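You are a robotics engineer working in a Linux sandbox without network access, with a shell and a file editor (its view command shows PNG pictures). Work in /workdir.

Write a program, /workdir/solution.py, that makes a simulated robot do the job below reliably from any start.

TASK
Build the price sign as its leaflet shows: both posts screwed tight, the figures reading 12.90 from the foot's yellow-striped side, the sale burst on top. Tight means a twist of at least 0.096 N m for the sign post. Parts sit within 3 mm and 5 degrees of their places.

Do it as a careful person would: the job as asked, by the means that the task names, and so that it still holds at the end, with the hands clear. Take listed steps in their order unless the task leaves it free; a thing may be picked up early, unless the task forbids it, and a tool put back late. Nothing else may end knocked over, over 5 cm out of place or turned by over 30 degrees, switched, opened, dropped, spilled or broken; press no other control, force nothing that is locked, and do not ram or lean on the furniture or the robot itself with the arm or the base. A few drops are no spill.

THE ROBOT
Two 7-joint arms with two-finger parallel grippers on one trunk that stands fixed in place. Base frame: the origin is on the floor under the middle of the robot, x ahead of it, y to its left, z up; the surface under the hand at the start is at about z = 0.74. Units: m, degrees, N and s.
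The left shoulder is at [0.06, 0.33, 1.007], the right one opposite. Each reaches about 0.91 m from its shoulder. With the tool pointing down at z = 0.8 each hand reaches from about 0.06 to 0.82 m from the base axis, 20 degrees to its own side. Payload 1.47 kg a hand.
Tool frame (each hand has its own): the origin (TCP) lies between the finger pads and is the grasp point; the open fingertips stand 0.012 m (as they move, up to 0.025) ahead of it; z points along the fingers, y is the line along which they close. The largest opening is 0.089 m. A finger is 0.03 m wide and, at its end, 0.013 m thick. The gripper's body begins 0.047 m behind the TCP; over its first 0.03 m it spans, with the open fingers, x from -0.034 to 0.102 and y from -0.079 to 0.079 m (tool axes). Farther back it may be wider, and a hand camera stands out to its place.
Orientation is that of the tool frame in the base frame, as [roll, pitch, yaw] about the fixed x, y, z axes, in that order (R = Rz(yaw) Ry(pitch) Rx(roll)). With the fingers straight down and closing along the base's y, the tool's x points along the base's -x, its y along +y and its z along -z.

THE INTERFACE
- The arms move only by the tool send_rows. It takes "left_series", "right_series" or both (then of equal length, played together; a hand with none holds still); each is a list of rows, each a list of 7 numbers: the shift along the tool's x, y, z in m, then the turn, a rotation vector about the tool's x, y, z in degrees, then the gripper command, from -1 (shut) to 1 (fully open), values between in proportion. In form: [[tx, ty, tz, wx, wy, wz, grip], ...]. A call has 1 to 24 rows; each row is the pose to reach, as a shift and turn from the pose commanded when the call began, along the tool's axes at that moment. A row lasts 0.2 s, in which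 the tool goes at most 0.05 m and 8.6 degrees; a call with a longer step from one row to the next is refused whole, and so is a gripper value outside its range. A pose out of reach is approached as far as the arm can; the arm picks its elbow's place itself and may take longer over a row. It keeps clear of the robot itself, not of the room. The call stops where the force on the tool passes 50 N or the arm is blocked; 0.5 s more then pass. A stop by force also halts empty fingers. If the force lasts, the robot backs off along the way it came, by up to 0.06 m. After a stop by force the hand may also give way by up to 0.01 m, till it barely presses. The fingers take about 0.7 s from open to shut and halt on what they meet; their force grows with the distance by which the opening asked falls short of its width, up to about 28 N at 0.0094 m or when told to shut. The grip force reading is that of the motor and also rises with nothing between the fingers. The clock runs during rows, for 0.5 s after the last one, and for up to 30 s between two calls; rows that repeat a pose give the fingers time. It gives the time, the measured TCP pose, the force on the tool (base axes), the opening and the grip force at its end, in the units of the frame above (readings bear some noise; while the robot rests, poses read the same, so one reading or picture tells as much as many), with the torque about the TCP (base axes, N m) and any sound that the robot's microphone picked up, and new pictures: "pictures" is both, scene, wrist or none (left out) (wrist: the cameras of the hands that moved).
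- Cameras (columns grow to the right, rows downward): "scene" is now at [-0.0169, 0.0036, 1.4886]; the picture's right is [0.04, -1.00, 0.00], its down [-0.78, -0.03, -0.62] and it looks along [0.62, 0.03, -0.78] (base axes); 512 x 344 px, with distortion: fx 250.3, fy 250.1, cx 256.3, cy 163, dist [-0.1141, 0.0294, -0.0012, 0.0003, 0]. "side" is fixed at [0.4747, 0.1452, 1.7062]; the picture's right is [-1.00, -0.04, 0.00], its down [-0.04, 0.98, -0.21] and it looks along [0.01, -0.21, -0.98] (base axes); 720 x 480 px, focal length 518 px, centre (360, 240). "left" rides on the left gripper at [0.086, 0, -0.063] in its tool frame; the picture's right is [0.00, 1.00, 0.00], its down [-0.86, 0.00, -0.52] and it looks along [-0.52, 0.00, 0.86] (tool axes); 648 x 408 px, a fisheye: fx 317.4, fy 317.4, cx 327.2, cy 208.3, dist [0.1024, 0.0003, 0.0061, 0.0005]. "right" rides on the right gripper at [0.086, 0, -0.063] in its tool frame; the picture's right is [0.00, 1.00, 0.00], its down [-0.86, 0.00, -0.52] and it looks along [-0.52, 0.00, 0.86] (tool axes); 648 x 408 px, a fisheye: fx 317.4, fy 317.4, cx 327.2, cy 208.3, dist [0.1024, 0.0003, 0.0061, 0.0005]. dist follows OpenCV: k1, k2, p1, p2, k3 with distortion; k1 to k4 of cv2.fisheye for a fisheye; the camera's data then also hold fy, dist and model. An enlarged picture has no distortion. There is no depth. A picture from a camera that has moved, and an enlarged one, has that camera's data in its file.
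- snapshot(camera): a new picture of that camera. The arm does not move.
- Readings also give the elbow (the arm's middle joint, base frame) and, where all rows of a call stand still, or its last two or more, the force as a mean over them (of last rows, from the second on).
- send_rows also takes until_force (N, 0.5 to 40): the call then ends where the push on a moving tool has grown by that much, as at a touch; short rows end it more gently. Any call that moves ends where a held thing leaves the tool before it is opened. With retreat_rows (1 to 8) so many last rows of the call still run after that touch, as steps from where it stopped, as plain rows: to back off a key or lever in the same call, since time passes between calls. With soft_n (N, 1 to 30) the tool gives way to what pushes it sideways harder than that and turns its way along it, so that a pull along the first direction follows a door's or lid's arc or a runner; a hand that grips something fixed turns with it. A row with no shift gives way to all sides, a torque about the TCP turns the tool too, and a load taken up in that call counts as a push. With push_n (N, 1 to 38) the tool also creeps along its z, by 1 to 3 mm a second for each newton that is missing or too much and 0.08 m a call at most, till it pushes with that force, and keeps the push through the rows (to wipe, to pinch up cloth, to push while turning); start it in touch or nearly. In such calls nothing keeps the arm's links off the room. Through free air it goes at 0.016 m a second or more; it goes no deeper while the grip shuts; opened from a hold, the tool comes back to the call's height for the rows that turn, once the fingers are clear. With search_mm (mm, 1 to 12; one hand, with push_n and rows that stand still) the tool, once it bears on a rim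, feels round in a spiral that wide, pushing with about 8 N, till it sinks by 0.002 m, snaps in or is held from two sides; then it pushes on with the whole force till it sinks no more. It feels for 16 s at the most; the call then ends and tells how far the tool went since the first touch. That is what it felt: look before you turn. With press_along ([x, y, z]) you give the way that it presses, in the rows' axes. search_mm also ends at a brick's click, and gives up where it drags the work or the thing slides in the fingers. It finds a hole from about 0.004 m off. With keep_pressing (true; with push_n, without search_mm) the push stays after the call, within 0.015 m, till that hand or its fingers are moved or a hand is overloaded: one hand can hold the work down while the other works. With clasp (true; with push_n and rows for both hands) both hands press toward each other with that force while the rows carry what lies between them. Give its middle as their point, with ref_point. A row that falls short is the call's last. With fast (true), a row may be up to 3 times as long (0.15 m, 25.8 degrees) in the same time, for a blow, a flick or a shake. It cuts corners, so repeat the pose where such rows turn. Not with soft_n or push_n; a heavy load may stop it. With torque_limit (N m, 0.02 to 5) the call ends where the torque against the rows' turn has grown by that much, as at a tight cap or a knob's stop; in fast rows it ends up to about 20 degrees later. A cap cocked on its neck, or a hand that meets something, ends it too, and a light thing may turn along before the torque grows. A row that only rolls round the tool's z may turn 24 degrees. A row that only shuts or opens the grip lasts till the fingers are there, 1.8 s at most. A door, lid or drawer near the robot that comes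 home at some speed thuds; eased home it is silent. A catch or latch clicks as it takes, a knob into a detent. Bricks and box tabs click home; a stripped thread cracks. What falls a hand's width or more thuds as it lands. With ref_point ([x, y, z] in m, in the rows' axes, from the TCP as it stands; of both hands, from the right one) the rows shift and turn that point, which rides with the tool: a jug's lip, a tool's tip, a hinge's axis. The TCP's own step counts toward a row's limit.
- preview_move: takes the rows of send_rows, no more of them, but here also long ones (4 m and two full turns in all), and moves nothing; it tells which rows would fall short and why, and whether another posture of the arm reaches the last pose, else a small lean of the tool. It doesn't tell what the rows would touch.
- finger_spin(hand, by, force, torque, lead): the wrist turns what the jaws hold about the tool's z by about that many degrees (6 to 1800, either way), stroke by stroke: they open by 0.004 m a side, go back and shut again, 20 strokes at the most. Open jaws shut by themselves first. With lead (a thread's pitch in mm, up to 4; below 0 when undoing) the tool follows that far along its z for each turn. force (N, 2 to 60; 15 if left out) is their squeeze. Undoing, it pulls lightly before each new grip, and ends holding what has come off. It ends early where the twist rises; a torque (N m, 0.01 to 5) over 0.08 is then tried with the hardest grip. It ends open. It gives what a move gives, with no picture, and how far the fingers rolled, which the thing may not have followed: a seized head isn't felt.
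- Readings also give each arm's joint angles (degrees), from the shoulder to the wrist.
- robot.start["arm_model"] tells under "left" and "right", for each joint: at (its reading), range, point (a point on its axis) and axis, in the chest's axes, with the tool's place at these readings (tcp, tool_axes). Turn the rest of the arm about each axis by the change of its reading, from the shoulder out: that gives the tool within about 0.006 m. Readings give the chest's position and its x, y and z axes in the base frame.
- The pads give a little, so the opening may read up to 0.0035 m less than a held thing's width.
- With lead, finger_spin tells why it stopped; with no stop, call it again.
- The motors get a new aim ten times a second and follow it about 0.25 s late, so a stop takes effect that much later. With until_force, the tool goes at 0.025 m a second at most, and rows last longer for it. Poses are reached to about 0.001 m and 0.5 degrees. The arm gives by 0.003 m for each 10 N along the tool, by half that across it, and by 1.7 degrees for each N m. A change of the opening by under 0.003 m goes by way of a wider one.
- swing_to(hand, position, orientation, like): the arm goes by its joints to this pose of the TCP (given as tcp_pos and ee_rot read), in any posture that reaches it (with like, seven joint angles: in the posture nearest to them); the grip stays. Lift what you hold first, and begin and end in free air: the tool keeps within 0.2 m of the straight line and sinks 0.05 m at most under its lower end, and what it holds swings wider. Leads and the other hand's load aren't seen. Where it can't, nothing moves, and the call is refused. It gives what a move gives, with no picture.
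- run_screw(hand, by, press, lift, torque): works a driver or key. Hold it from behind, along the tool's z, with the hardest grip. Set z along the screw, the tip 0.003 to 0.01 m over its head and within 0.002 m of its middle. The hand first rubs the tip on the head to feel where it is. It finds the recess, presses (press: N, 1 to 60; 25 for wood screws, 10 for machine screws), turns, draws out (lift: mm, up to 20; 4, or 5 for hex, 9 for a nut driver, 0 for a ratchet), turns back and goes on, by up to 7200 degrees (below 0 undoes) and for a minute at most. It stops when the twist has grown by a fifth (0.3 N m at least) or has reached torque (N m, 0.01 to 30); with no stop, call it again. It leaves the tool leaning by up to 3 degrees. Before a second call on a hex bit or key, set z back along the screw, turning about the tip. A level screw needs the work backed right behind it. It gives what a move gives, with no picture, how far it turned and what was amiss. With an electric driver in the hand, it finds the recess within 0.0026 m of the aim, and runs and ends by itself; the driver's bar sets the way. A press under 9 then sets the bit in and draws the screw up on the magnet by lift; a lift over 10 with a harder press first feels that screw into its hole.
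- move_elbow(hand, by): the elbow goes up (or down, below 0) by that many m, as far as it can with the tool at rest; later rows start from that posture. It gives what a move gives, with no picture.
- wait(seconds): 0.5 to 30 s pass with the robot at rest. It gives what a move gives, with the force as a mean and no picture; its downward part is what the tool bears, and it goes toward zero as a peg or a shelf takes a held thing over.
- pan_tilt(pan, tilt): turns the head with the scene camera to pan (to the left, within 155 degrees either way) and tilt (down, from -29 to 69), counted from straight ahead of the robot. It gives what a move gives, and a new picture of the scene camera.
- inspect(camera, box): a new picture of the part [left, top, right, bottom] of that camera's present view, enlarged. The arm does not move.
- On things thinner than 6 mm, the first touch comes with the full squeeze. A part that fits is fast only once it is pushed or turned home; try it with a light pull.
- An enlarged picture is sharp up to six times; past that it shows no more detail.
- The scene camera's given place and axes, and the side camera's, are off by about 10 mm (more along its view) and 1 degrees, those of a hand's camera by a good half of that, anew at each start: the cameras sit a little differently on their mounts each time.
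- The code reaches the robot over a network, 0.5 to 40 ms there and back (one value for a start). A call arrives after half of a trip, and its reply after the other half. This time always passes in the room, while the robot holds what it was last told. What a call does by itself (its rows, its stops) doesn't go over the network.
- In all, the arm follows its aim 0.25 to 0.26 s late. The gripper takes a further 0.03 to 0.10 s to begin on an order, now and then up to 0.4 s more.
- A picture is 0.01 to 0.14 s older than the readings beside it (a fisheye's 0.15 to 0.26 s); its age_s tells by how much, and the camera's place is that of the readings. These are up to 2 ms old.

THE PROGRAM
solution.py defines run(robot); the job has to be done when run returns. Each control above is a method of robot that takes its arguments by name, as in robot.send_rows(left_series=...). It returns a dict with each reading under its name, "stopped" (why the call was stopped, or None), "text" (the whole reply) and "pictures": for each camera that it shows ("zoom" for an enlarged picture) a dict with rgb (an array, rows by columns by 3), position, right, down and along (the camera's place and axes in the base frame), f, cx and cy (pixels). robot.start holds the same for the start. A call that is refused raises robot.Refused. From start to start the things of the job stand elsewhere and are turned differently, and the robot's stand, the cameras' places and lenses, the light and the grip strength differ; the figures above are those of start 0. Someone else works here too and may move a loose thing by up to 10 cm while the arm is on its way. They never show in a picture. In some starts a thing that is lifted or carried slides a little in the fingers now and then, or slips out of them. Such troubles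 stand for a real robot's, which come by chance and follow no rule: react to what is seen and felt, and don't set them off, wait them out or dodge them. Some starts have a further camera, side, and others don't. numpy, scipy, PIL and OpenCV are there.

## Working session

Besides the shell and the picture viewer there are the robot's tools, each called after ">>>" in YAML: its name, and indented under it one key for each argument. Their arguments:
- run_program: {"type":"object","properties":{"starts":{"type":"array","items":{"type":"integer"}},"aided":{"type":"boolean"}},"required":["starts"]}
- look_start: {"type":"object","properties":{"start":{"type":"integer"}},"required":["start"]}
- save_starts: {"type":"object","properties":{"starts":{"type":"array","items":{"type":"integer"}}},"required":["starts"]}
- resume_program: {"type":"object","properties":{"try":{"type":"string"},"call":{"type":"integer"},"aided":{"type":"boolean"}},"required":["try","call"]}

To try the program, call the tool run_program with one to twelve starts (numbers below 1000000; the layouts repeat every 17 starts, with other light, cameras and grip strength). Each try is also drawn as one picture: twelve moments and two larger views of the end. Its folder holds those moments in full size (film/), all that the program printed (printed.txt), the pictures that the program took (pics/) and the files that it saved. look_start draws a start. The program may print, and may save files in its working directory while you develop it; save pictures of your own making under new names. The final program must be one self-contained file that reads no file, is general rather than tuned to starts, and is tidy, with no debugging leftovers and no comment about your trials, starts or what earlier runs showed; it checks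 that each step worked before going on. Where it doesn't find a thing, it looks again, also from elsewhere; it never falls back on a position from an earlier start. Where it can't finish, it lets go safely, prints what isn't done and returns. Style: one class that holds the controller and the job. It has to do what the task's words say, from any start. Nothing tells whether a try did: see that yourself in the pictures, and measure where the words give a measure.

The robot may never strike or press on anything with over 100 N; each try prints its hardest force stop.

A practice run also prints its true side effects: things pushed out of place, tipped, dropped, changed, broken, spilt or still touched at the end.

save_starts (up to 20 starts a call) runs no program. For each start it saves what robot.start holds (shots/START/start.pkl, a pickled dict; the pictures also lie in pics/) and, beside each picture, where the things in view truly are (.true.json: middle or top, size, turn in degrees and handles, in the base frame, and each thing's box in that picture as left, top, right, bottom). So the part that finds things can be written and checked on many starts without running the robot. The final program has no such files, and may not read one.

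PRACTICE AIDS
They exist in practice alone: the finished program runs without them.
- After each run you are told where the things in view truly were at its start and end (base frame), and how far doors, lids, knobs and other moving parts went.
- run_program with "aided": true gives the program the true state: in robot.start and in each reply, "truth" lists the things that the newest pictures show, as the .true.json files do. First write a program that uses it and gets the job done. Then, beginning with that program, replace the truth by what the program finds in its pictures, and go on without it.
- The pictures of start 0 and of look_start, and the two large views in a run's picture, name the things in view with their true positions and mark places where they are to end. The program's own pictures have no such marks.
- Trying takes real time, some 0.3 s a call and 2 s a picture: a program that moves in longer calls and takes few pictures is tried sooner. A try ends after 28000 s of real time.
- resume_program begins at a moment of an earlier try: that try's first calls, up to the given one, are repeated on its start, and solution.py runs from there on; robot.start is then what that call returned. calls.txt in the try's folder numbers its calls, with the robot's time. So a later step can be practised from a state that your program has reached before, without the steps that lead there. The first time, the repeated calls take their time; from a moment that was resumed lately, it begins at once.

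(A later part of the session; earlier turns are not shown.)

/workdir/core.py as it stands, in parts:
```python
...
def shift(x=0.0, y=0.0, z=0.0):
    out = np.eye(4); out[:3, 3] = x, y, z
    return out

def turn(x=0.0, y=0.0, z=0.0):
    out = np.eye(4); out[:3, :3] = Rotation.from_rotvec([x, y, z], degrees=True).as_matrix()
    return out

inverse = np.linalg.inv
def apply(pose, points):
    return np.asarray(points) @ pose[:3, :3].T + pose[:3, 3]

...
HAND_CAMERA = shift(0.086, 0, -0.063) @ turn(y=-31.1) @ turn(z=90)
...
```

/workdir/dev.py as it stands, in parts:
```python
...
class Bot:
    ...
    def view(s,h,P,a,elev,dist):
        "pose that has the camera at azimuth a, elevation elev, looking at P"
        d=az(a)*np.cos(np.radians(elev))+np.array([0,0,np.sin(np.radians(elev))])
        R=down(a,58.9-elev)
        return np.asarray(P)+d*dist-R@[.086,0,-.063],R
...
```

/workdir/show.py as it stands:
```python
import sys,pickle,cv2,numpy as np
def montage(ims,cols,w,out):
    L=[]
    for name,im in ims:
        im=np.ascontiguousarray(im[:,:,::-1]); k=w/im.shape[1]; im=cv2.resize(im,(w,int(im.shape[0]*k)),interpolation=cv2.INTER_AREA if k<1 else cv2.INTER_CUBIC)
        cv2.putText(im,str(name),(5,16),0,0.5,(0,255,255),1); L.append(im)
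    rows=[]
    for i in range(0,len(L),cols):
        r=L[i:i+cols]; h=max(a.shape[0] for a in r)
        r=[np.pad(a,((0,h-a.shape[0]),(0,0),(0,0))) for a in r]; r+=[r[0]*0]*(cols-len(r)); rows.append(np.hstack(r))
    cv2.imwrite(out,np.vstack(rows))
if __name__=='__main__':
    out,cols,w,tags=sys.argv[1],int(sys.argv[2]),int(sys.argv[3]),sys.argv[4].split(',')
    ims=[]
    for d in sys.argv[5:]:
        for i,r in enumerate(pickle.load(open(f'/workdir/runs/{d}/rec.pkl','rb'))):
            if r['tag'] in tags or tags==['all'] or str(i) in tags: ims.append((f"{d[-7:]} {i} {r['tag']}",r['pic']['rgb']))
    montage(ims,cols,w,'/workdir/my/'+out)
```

View /workdir/my/a.png

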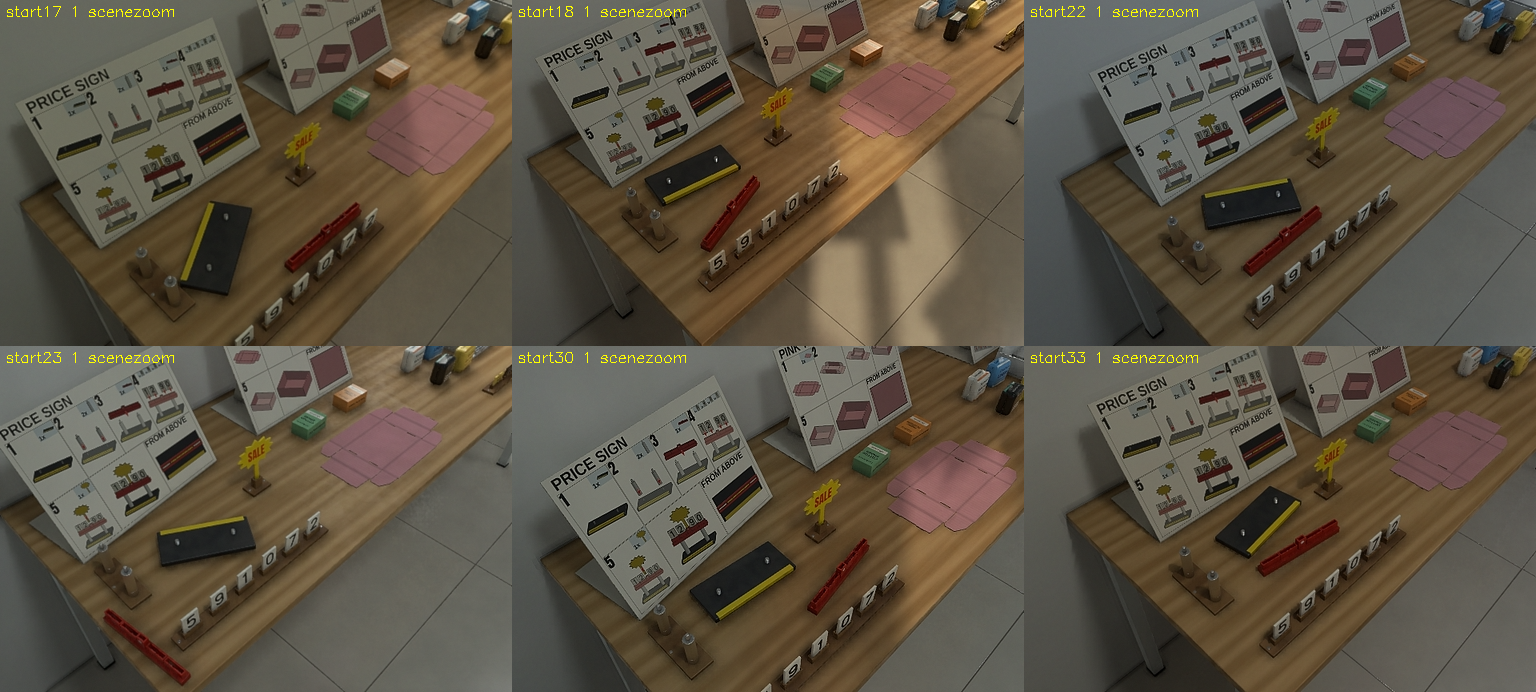

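View /workdir/my/b.png

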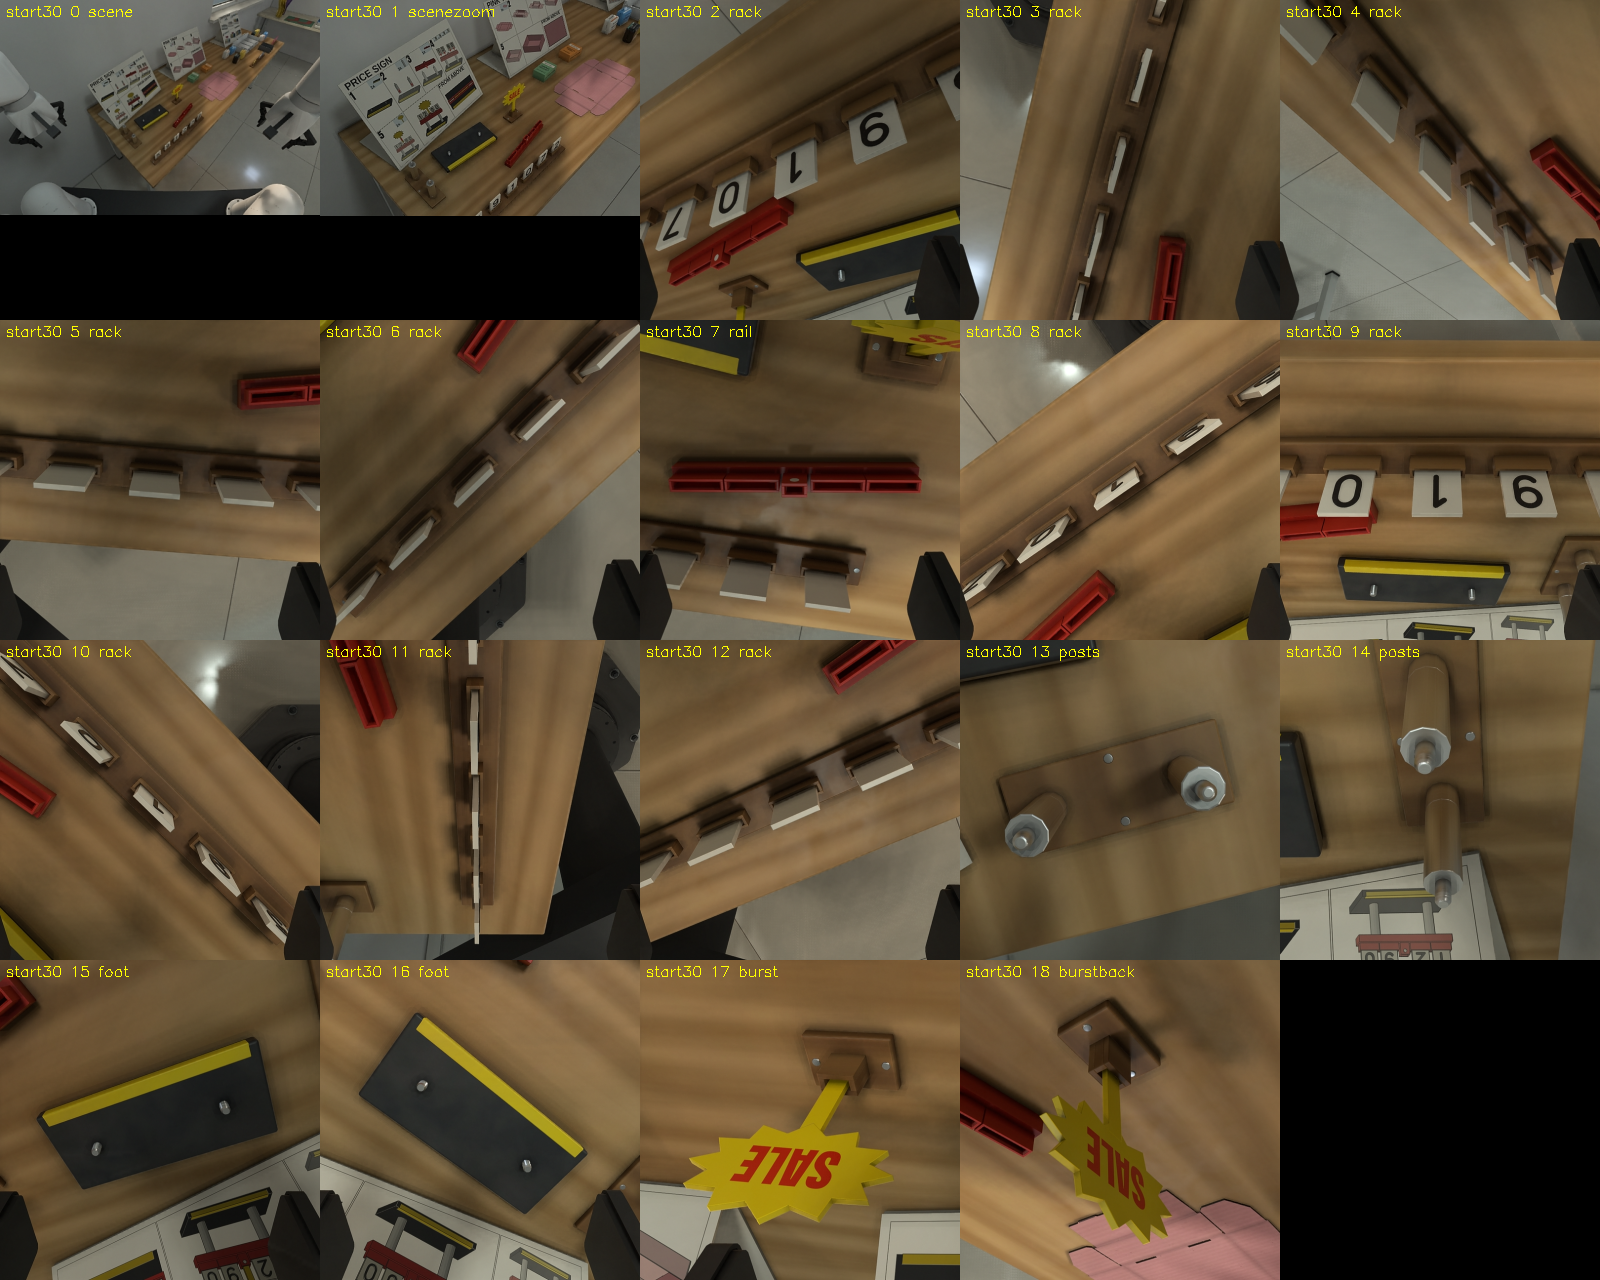

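```bash
cd /workdir; cat > /tmp/c.py <<'E'
import pickle,numpy as np,cv2,glob
tiles=[]
def hist(ims):
    H=np.zeros((200,200))
    for im in ims:
        f=cv2.GaussianBlur(im,(0,0),1).astype(np.float32)+4; a=np.log(f[...,0]/f[...,1]); b=np.log(f[...,1]/f[...,2])
        H+=np.histogram2d(b.ravel(),a.ravel(),200,[[-.5,2],[-.5,2]])[0]
    im=cv2.applyColorMap((np.log1p(H)/np.log1p(H.max())*255).astype(np.uint8),cv2.COLORMAP_INFERNO)[::-1].copy()
    for k in range(40,200,40): im[:,k]=im[:,k]//2+50; im[200-k]=im[200-k]//2+50
    return im
rows=[]
for cam in('scene','left','right'):
    row=[]
    for d in sorted(glob.glob('runs/009_*')):
        R=pickle.load(open(d+'/rec.pkl','rb')); row.append(hist([r['pic']['rgb'] for r in R if r['cam']==cam and r['tag']!='scene']))
    rows.append(np.hstack(row))
cv2.imwrite('my/a.png',np.vstack(rows))
for s in range(17):
    d=pickle.load(open(f'shots/{s}/start.pkl','rb')); o=f'{s:2d}'
    for cam in('scene','left','right'):
        f=d['pictures'][cam]['rgb'].astype(np.float32)+4; a=np.log(f[...,0]/f[...,1]); b=np.log(f[...,1]/f[...,2]); L=f.mean(2)
        w=(a+b>.45)&(a+b<1.3)&(b>.2)&(a>.1)&(a<.6); g=(abs(a)<.25)&(abs(b)<.25)&(L>60)
        o+=f' | wood {np.median(a[w]):.2f} {np.median(b[w]):.2f} L{np.median(L[w]):.0f} grey {np.median(a[g]):.2f} {np.median(b[g]):.2f}'
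    print(o)
E
python3 /tmp/c.py
```

```text
 0 | wood 0.20 0.41 L66 grey -0.02 0.04 | wood 0.19 0.36 L91 grey -0.02 0.04 | wood 0.20 0.41 L74 grey 0.02 0.10
 1 | wood 0.18 0.38 L67 grey -0.05 0.02 | wood 0.18 0.33 L60 grey -0.05 -0.01 | wood 0.18 0.37 L74 grey 0.01 0.09
 2 | wood 0.24 0.43 L66 grey -0.01 0.04 | wood 0.22 0.39 L67 grey 0.00 0.06 | wood 0.28 0.47 L59 grey 0.05 0.15
 3 | wood 0.23 0.44 L68 grey -0.02 0.06 | wood 0.25 0.45 L73 grey 0.02 0.11 | wood 0.28 0.47 L68 grey 0.07 0.14
 4 | wood 0.25 0.41 L75 grey 0.05 0.07 | wood 0.16 0.36 L81 grey -0.05 0.06 | wood 0.20 0.39 L87 grey 0.00 0.08
 5 | wood 0.18 0.34 L74 grey -0.05 -0.02 | wood 0.16 0.32 L84 grey -0.07 -0.02 | wood 0.19 0.34 L82 grey -0.03 0.01
 6 | wood 0.24 0.40 L73 grey 0.02 0.04 | wood 0.21 0.39 L69 grey -0.01 0.07 | wood 0.25 0.41 L72 grey 0.06 0.10
 7 | wood 0.25 0.45 L82 grey 0.02 0.09 | wood 0.19 0.38 L101 grey -0.03 0.06 | wood 0.20 0.44 L93 grey 0.00 0.10
 8 | wood 0.18 0.35 L81 grey -0.04 -0.01 | wood 0.15 0.35 L73 grey -0.08 0.00 | wood 0.17 0.36 L70 grey -0.04 0.01
 9 | wood 0.20 0.37 L73 grey -0.01 0.03 | wood 0.19 0.33 L83 grey -0.02 0.03 | wood 0.18 0.36 L87 grey -0.02 0.05
10 | wood 0.26 0.39 L58 grey 0.00 0.01 | wood 0.21 0.40 L52 grey -0.05 0.04 | wood 0.26 0.45 L49 grey 0.03 0.12
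11 | wood 0.15 0.35 L65 grey -0.07 -0.02 | wood 0.19 0.36 L71 grey -0.02 0.03 | wood 0.20 0.35 L91 grey 0.01 0.05
12 | wood 0.20 0.36 L75 grey -0.02 0.00 | wood 0.19 0.33 L99 grey -0.01 0.03 | wood 0.19 0.34 L98 grey -0.01 0.02
13 | wood 0.31 0.46 L75 grey 0.02 0.09 | wood 0.32 0.44 L68 grey 0.07 0.11 | wood 0.28 0.45 L66 grey -0.02 0.08
14 | wood 0.18 0.35 L76 grey -0.04 -0.01 | wood 0.18 0.35 L75 grey -0.03 0.04 | wood 0.20 0.39 L81 grey 0.01 0.08
15 | wood 0.20 0.39 L76 grey -0.04 0.04 | wood 0.22 0.39 L85 grey 0.01 0.08 | wood 0.23 0.37 L84 grey 0.04 0.08
16 | wood 0.20 0.38 L68 grey -0.02 0.01 | wood 0.21 0.39 L80 grey 0.01 0.07 | wood 0.17 0.37 L69 grey -0.04 0.02
```

View /workdir/my/a.png

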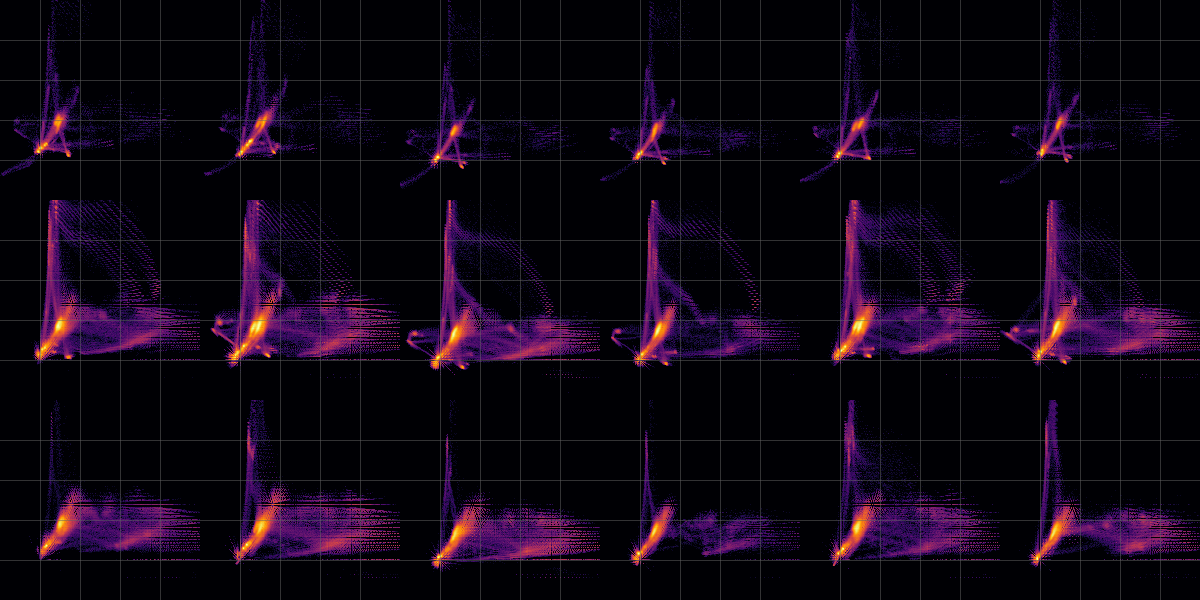

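```bash
cd /workdir; cat > vis.py <<'E'
from core import *

def ramp(value, low, high):
    return np.clip((value - low) / (high - low), 0, 1)

def tints(rgb):
    logs = np.log(cv2.GaussianBlur(rgb.astype(np.float32), (0, 0), 0.8) + 4)
    warm, sunny = logs[..., 0] - logs[..., 1], logs[..., 1] - logs[..., 2]
    red = ramp(warm, 0.45, 0.85) * ramp(warm - sunny, -0.1, 0.2)
    yellow = ramp(sunny - warm, 0.4, 0.9)
    grey = ramp(warm + sunny, 0.55, 0.2) * ramp(warm, -0.35, -0.2) * ramp(warm, 0.35, 0.2)
    wood = ramp(warm + sunny, 0.3, 0.5) * ramp(sunny, 0.1, 0.25) * (1 - red) * (1 - yellow)
    light = logs.mean(2) - np.average(logs.mean(2), weights=wood + 1e-3)
    pale, dark = grey * ramp(light, -0.2, 0.15), grey * ramp(light, 0.1, -0.3)
    return dict(red=red, yellow=yellow, grey=grey, wood=wood, pale=pale, dark=dark)

def block(x, y, z, at=(0, 0)):
    return np.array([[at[0] + i * x / 2, at[1] + j * y / 2, k] for i in (-1, 1) for j in (-1, 1) for k in z])

def project(view, points, camera=None):
    q = apply(inverse(view.camera if camera is None else camera), points)
    return view.f * q[..., :2] / np.maximum(q[..., 2:], 1e-3) + view.centre

def sample(image, pixels):
    pixels = pixels.astype(np.float32)
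    return cv2.remap(image, pixels[..., 0], pixels[..., 1], cv2.INTER_LINEAR, borderMode=cv2.BORDER_CONSTANT)

def cover(view, solids):
    mask = np.zeros(view.rgb.shape[:2], np.float32)
    for solid in solids:
        pixels = np.clip(project(view, solid), -2e4, 2e4)
        cv2.fillConvexPoly(mask, cv2.convexHull(np.int32(np.round(pixels * 8))), 1.0, shift=3)
    return mask

def outline(view, pose, layers, reach, hidden=()):
    """Points on the part's outline, with where the picture shows them."""
    found, expected = [], 0
    blocked = cover(view, hidden)
    for li, (tint, solids, floor) in enumerate(layers):
        inside = cover(view, [apply(pose, s) for s in solids])
        points, normals, ids = [], [], []
        for si, solid in enumerate(solids):
            pixels = project(view, apply(pose, solid))
            ring = cv2.convexHull(pixels.astype(np.float32), returnPoints=False)[:, 0]
            for a, b in zip(ring, np.roll(ring, -1)):
                way = pixels[b] - pixels[a]; length = np.linalg.norm(way)
                if length < 5 or length > 4000 or min(solid[a, 2], solid[b, 2]) < floor: continue
                count = max(1, int(length / 9)); t = (np.arange(count)[:, None] + 0.5) / count
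                points.append(solid[a] * (1 - t) + solid[b] * t); normals.append(np.tile([way[1], -way[0]] / length, (count, 1)))
                ids.append(np.c_[np.tile([li,si,a,b],(count,1)),t])
        if not points: continue
        points, normals, ids = np.vstack(points), np.vstack(normals), np.vstack(ids)
        pixels = project(view, apply(pose, points))
        size = np.array(view.rgb.shape[1::-1])
        keep = np.all((pixels > 6) & (pixels < size - 7), 1)
        keep &= sample(inside, (pixels + 3 * normals)[None])[0] < 0.1
        keep &= sample(blocked, (pixels - 2 * normals)[None])[0] < 0.1
        points, normals, pixels, ids = points[keep], normals[keep], pixels[keep], ids[keep]
        if not len(points): continue
        expected += len(points)
        steps = np.arange(-reach - 6, reach + 6.1, 0.5)
        line = pixels[:, None] + steps[:, None] * normals[:, None]
        side = normals[:, None, ::-1] * [1, -1]
        share, colour = (sum(sample(image, np.clip(line + k * side, 0, size - 1)) for k in (-2, 0, 2)) / 3 for image in (view.tints[tint], view.rgb))
        contrast = share[:, 7:-17] - share[:, 17:-7]
        best = np.argmax(contrast * np.exp(-0.5 * (steps[12:-12] / reach) ** 2), 1)
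        rows = np.arange(len(points))[:, None]
        slope = np.linalg.norm(np.gradient(colour, axis=1), axis=2)
        near = best[:, None] + 12 + np.arange(-5, 6)
        peak = near[rows[:, 0], np.argmax(slope[rows, near], 1)]
        near = peak[:, None] + np.arange(-4, 5)
        weight = np.maximum(slope[rows, near] - 0.4 * slope[rows, peak[:, None]], 1e-6)
        offset = (weight * steps[near]).sum(1) / weight.sum(1)
        good = contrast[rows[:, 0], best] > 0.3
        found.append(np.c_[points, pixels + offset[:, None] * normals, normals, ids][good])
    return (np.vstack(found) if found else np.zeros((0, 12))), expected

def nudge(change):
    return shift(*change[:3] / 1000) @ turn(*change[3:6])

def robust_solve(residual, spread, scale, start=None):
    """Gauss-Newton with Cauchy weights and a prior of the given spread on each unknown."""
    x = np.zeros(len(spread)) if start is None else start.copy()
    for _ in range(6):
        error = residual(x)
        slope = np.stack([(residual(x + 0.01 * e) - error) / 0.01 for e in np.eye(len(x))], 1)
        weighted = slope.T / (scale ** 2 + error ** 2)
        normal = weighted @ slope + np.diag(1 / np.square(spread))
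        x -= np.linalg.solve(normal, weighted @ error + x / np.square(spread))
    return x, np.sqrt(np.diag(inverse(normal)))

def as_view(picture, camera):
    return Record(rgb=picture["rgb"].astype(np.float32), f=picture["f"], centre=np.array([picture["cx"], picture["cy"]]),
                  camera=camera, tints=tints(picture["rgb"]))
E
cat > /tmp/dims.py <<'E'
import sys; sys.path.insert(0,'/workdir')
from vis import *
import pickle,glob
from show import montage
np.set_printoptions(precision=2,suppress=True,linewidth=220)
def tool(now,h):
    p=shift(*now[h+'_tcp_pos']); p[:3,:3]=Rotation.from_euler('xyz',now[h+'_ee_rot'],degrees=True).as_matrix(); return p
names='fL fW fH sL sIn sOut sTop sBot rL rW rH kL kW kH k1 k2 cL cW cH tW tT tH tPitch'.split()
D0=np.array([200,90,16,190,33,45.4,16.5,5, 204,22,18,43,11.5,32,34,79,19,12,39, 36,4.5,64,67.])
def shapes(D):
    d=dict(zip(names,D/1000)); g=Record(**d)
    foot=[('grey',[block(g.fL,g.fW,(0,g.fH))],.005),('yellow',[block(g.sL,g.sOut-g.sIn,(g.sBot,g.sTop),(0,-(g.sOut+g.sIn)/2))],-1)]
    rail=[('red',[block(g.rL,g.rW,(0,g.rH)),block(g.cL,g.cW,(g.rH,g.cH))]+[block(g.kL,g.kW,(g.rH,g.kH),(x,0)) for x in(-g.k2,-g.k1,g.k1,g.k2)],-1)]
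    rack=[('grey',[block(g.tW,g.tT,(.035,g.tH),(g.tPitch*(i-2),0)) for i in range(6)],.04)]
    return [foot,rail,rack]
FING=[block(.034,.03,(-.06,.014),(0,s*.058)) for s in(-1,1)]
ims=[]
mode=sys.argv[1]
for run in sorted(glob.glob('/workdir/runs/009_*')):
    R=pickle.load(open(run+'/rec.pkl','rb')); T={t['name']:t for r in R for t in r['truth']}
    P0=[shift(*T[n]['centre'][:2],.74)@turn(z=T[n]['yaw']) for n in('sign foot','figure rail','figure one tile')]
    V=[]
    for r in R:
        if r['cam']=='scene': continue
        v=as_view(r['pic'],None); v.tool=tool(r['now'],r['cam']); v.h=int(r['cam']=='left'); V.append(v)
        if mode!='tcp':
            p=r['pic']; A=Rotation.from_matrix(np.array([p['right'],p['down'],p['along']]).T).as_matrix()
            C=shift(*p['position']); C[:3,:3]=A; t=C@inverse(HAND_CAMERA)
            if mode=='pic': v.tool=t
            else: v.tool[:3,:3]=t[:3,:3]
    # mounts 12, bias 3, poses 18, dims
    sp=np.r_[[8,8,8,1,1,1]*2,[2,2,2],[3,3,2,.01,.01,1.5]*3,[1.]*len(D0)]; sp[15+17]=.3; sp[33+1]=.01;sp[33+21]=.01
    x=np.zeros(len(sp))
    def cam(v,x): return shift(*x[12:15]/1000*v.h)@v.tool@HAND_CAMERA@nudge(x[6*v.h:6*v.h+6])
    for reach,scale in((30,6),(14,3),(6,1),(3,.6),(3,.5)):
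        S=shapes(D0+x[33:]); O=[]
        for v in V:
            v.camera=cam(v,x)
            for k in range(3):
                o,e=outline(v,P0[k]@nudge(x[15+6*k:21+6*k]),S[k],reach,[apply(v.tool,f) for f in FING])
                if len(o)>5: O.append((v,k,o))
        def res(x,split=False):
            S=shapes(D0+x[33:]); out=[]; PP=[P0[k]@nudge(x[15+6*k:21+6*k]) for k in range(3)]
            AL=[np.array([np.array((l[1]*6)[:6]) for l in s]) for s in S]
            for v,k,o in O:
                i=o[:,7:11].astype(int).T; t=o[:,11:]; P=AL[k][i[0],i[1],i[2]]*(1-t)+AL[k][i[0],i[1],i[3]]*t
                out.append(((project(v,apply(PP[k],P),cam(v,x))-o[:,3:5])*o[:,5:7]).sum(1))
            return out if split else np.concatenate(out)
        s2=sp.copy()
        if reach>10: s2[33:]=.05
        x,sd=robust_solve(res,s2,scale,x)
    r=res(x,True)
    print(run[-7:],'R',x[:6],'L',x[6:12],'bias',x[12:15],'med',[np.median(abs(np.concatenate([a for a,o in zip(r,O) if o[1]==k]))).round(2) for k in range(3)])
    print('   poses',x[15:33].reshape(3,6)[:,[0,1,2,5]].ravel())
    print('   ',' '.join(f'{n}={d:.1f}' for n,d in zip(names,D0+x[33:])))
    if '30' in run[-2:]:
        for v in V:
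            im=v.rgb.astype(np.uint8).copy()
            for (vv,k,o),rr in zip(O,r):
                if vv is v:
                    for p,e in zip(o,rr): cv2.circle(im,tuple(np.int32(p[3:5].round())),2,(0,255,0) if abs(e)<1 else (255,0,255),-1)
            ims.append(('',im))
montage(ims[:15],5,360,'/workdir/my/a.png')
E
time python3 /tmp/dims.py tcp
```

```text
start17 R [  4.72   0.88 -11.71  -0.4    0.11   0.06] L [  3.75  -6.07 -10.19  -0.17   0.32   0.03] bias [-0.08  0.67  1.44] med [np.float64(0.16), np.float64(0.34), np.float64(0.31)]
   poses [ 0.59 -0.82 -0.13  0.74 -0.17  0.43 -0.18 -0.28 -0.01  1.13 -0.48  0.17]
    fL=198.2 fW=90.0 fH=16.0 sL=188.7 sIn=33.9 sOut=45.9 sTop=16.4 sBot=5.0 rL=203.5 rW=21.0 rH=17.1 kL=43.1 kW=11.9 kH=29.2 k1=34.0 k2=79.2 cL=19.2 cW=12.2 cH=38.6 tW=36.4 tT=4.2 tH=64.0 tPitch=66.8
start18 R [  0.6   -4.25 -11.57   0.47  -0.64  -0.46] L [-2.94  3.52  6.56  0.11  0.2  -0.03] bias [-1.56  0.78  0.77] med [np.float64(0.18), np.float64(0.43), np.float64(0.17)]
   poses [-0.88 -2.15  2.16 -0.16 -0.02 -0.55  0.15  0.23 -0.17 -0.01  1.13 -0.19]
    fL=197.8 fW=90.0 fH=15.1 sL=187.9 sIn=31.9 sOut=43.6 sTop=16.2 sBot=6.7 rL=205.0 rW=20.6 rH=18.6 kL=43.3 kW=12.6 kH=29.7 k1=33.9 k2=79.2 cL=18.8 cW=12.7 cH=39.2 tW=36.7 tT=5.5 tH=64.0 tPitch=67.5
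start22 R [ 1.04  0.99 -7.16  0.58 -0.76  0.02] L [-1.6   7.2  -4.23  0.33 -0.74 -0.36] bias [-0.68  0.36  1.74] med [np.float64(0.19), np.float64(0.39), np.float64(0.21)]
   poses [-0.18  0.47  0.4   0.42  0.37 -0.22 -0.02  0.18 -0.82 -0.17  1.35  0.03]
    fL=199.7 fW=90.0 fH=15.3 sL=186.9 sIn=36.7 sOut=45.8 sTop=16.2 sBot=6.1 rL=204.8 rW=22.1 rH=15.8 kL=42.9 kW=10.9 kH=29.9 k1=34.2 k2=78.9 cL=19.1 cW=11.3 cH=39.1 tW=36.9 tT=4.5 tH=64.0 tPitch=67.0
start23 R [ 2.37  1.44 -8.59  0.54  0.46 -0.6 ] L [ 3.   -4.58  9.58  0.44 -0.61  0.25] bias [ 0.42 -0.17  1.35] med [np.float64(0.15), np.float64(0.07), np.float64(0.26)]
   poses [ 0.27 -0.71  2.91  0.06  0.33  0.52 -0.5   0.38  0.25  0.98  1.19 -0.04]
    fL=199.2 fW=90.0 fH=12.5 sL=184.2 sIn=34.1 sOut=45.0 sTop=14.0 sBot=11.7 rL=202.3 rW=21.7 rH=17.1 kL=42.8 kW=11.7 kH=29.6 k1=34.0 k2=78.6 cL=19.6 cW=12.1 cH=39.3 tW=35.7 tT=4.2 tH=64.0 tPitch=67.3
start30 R [  4.65  -2.33 -11.53  -0.26  -0.15  -0.06] L [ 3.98 -0.88 -5.04  0.51 -0.12  0.14] bias [ 0.1  -0.67  0.09] med [np.float64(0.2), np.float64(0.39), np.float64(0.21)]
   poses [-0.24 -1.13  0.81  0.37  0.28  0.33 -0.7  -0.17 -0.01  0.63 -0.26 -0.12]
    fL=198.6 fW=90.0 fH=15.1 sL=183.7 sIn=32.5 sOut=44.1 sTop=16.1 sBot=6.5 rL=202.8 rW=21.8 rH=14.7 kL=42.5 kW=11.0 kH=29.5 k1=34.0 k2=78.0 cL=17.9 cW=11.1 cH=38.8 tW=35.9 tT=3.7 tH=64.0 tPitch=67.3
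start33 R [-2.56  5.05 -2.61  0.09 -0.08  0.13] L [ 3.38  5.38  0.84 -0.3   0.08 -0.49] bias [0.02 0.27 4.35] med [np.float64(0.2), np.float64(0.13), np.float64(0.3)]
   poses [ 0.74 -0.86  2.48 -0.38 -0.09  0.54  1.65  0.09 -0.06  0.27  1.91  0.02]
    fL=200.2 fW=90.0 fH=15.1 sL=185.6 sIn=32.7 sOut=44.4 sTop=16.3 sBot=6.7 rL=204.2 rW=22.1 rH=14.9 kL=43.2 kW=11.0 kH=29.4 k1=34.3 k2=78.3 cL=19.5 cW=11.6 cH=38.7 tW=36.1 tT=4.4 tH=64.0 tPitch=67.3
real	1m24.101s
user	1m41.875s
sys	0m1.004s
```

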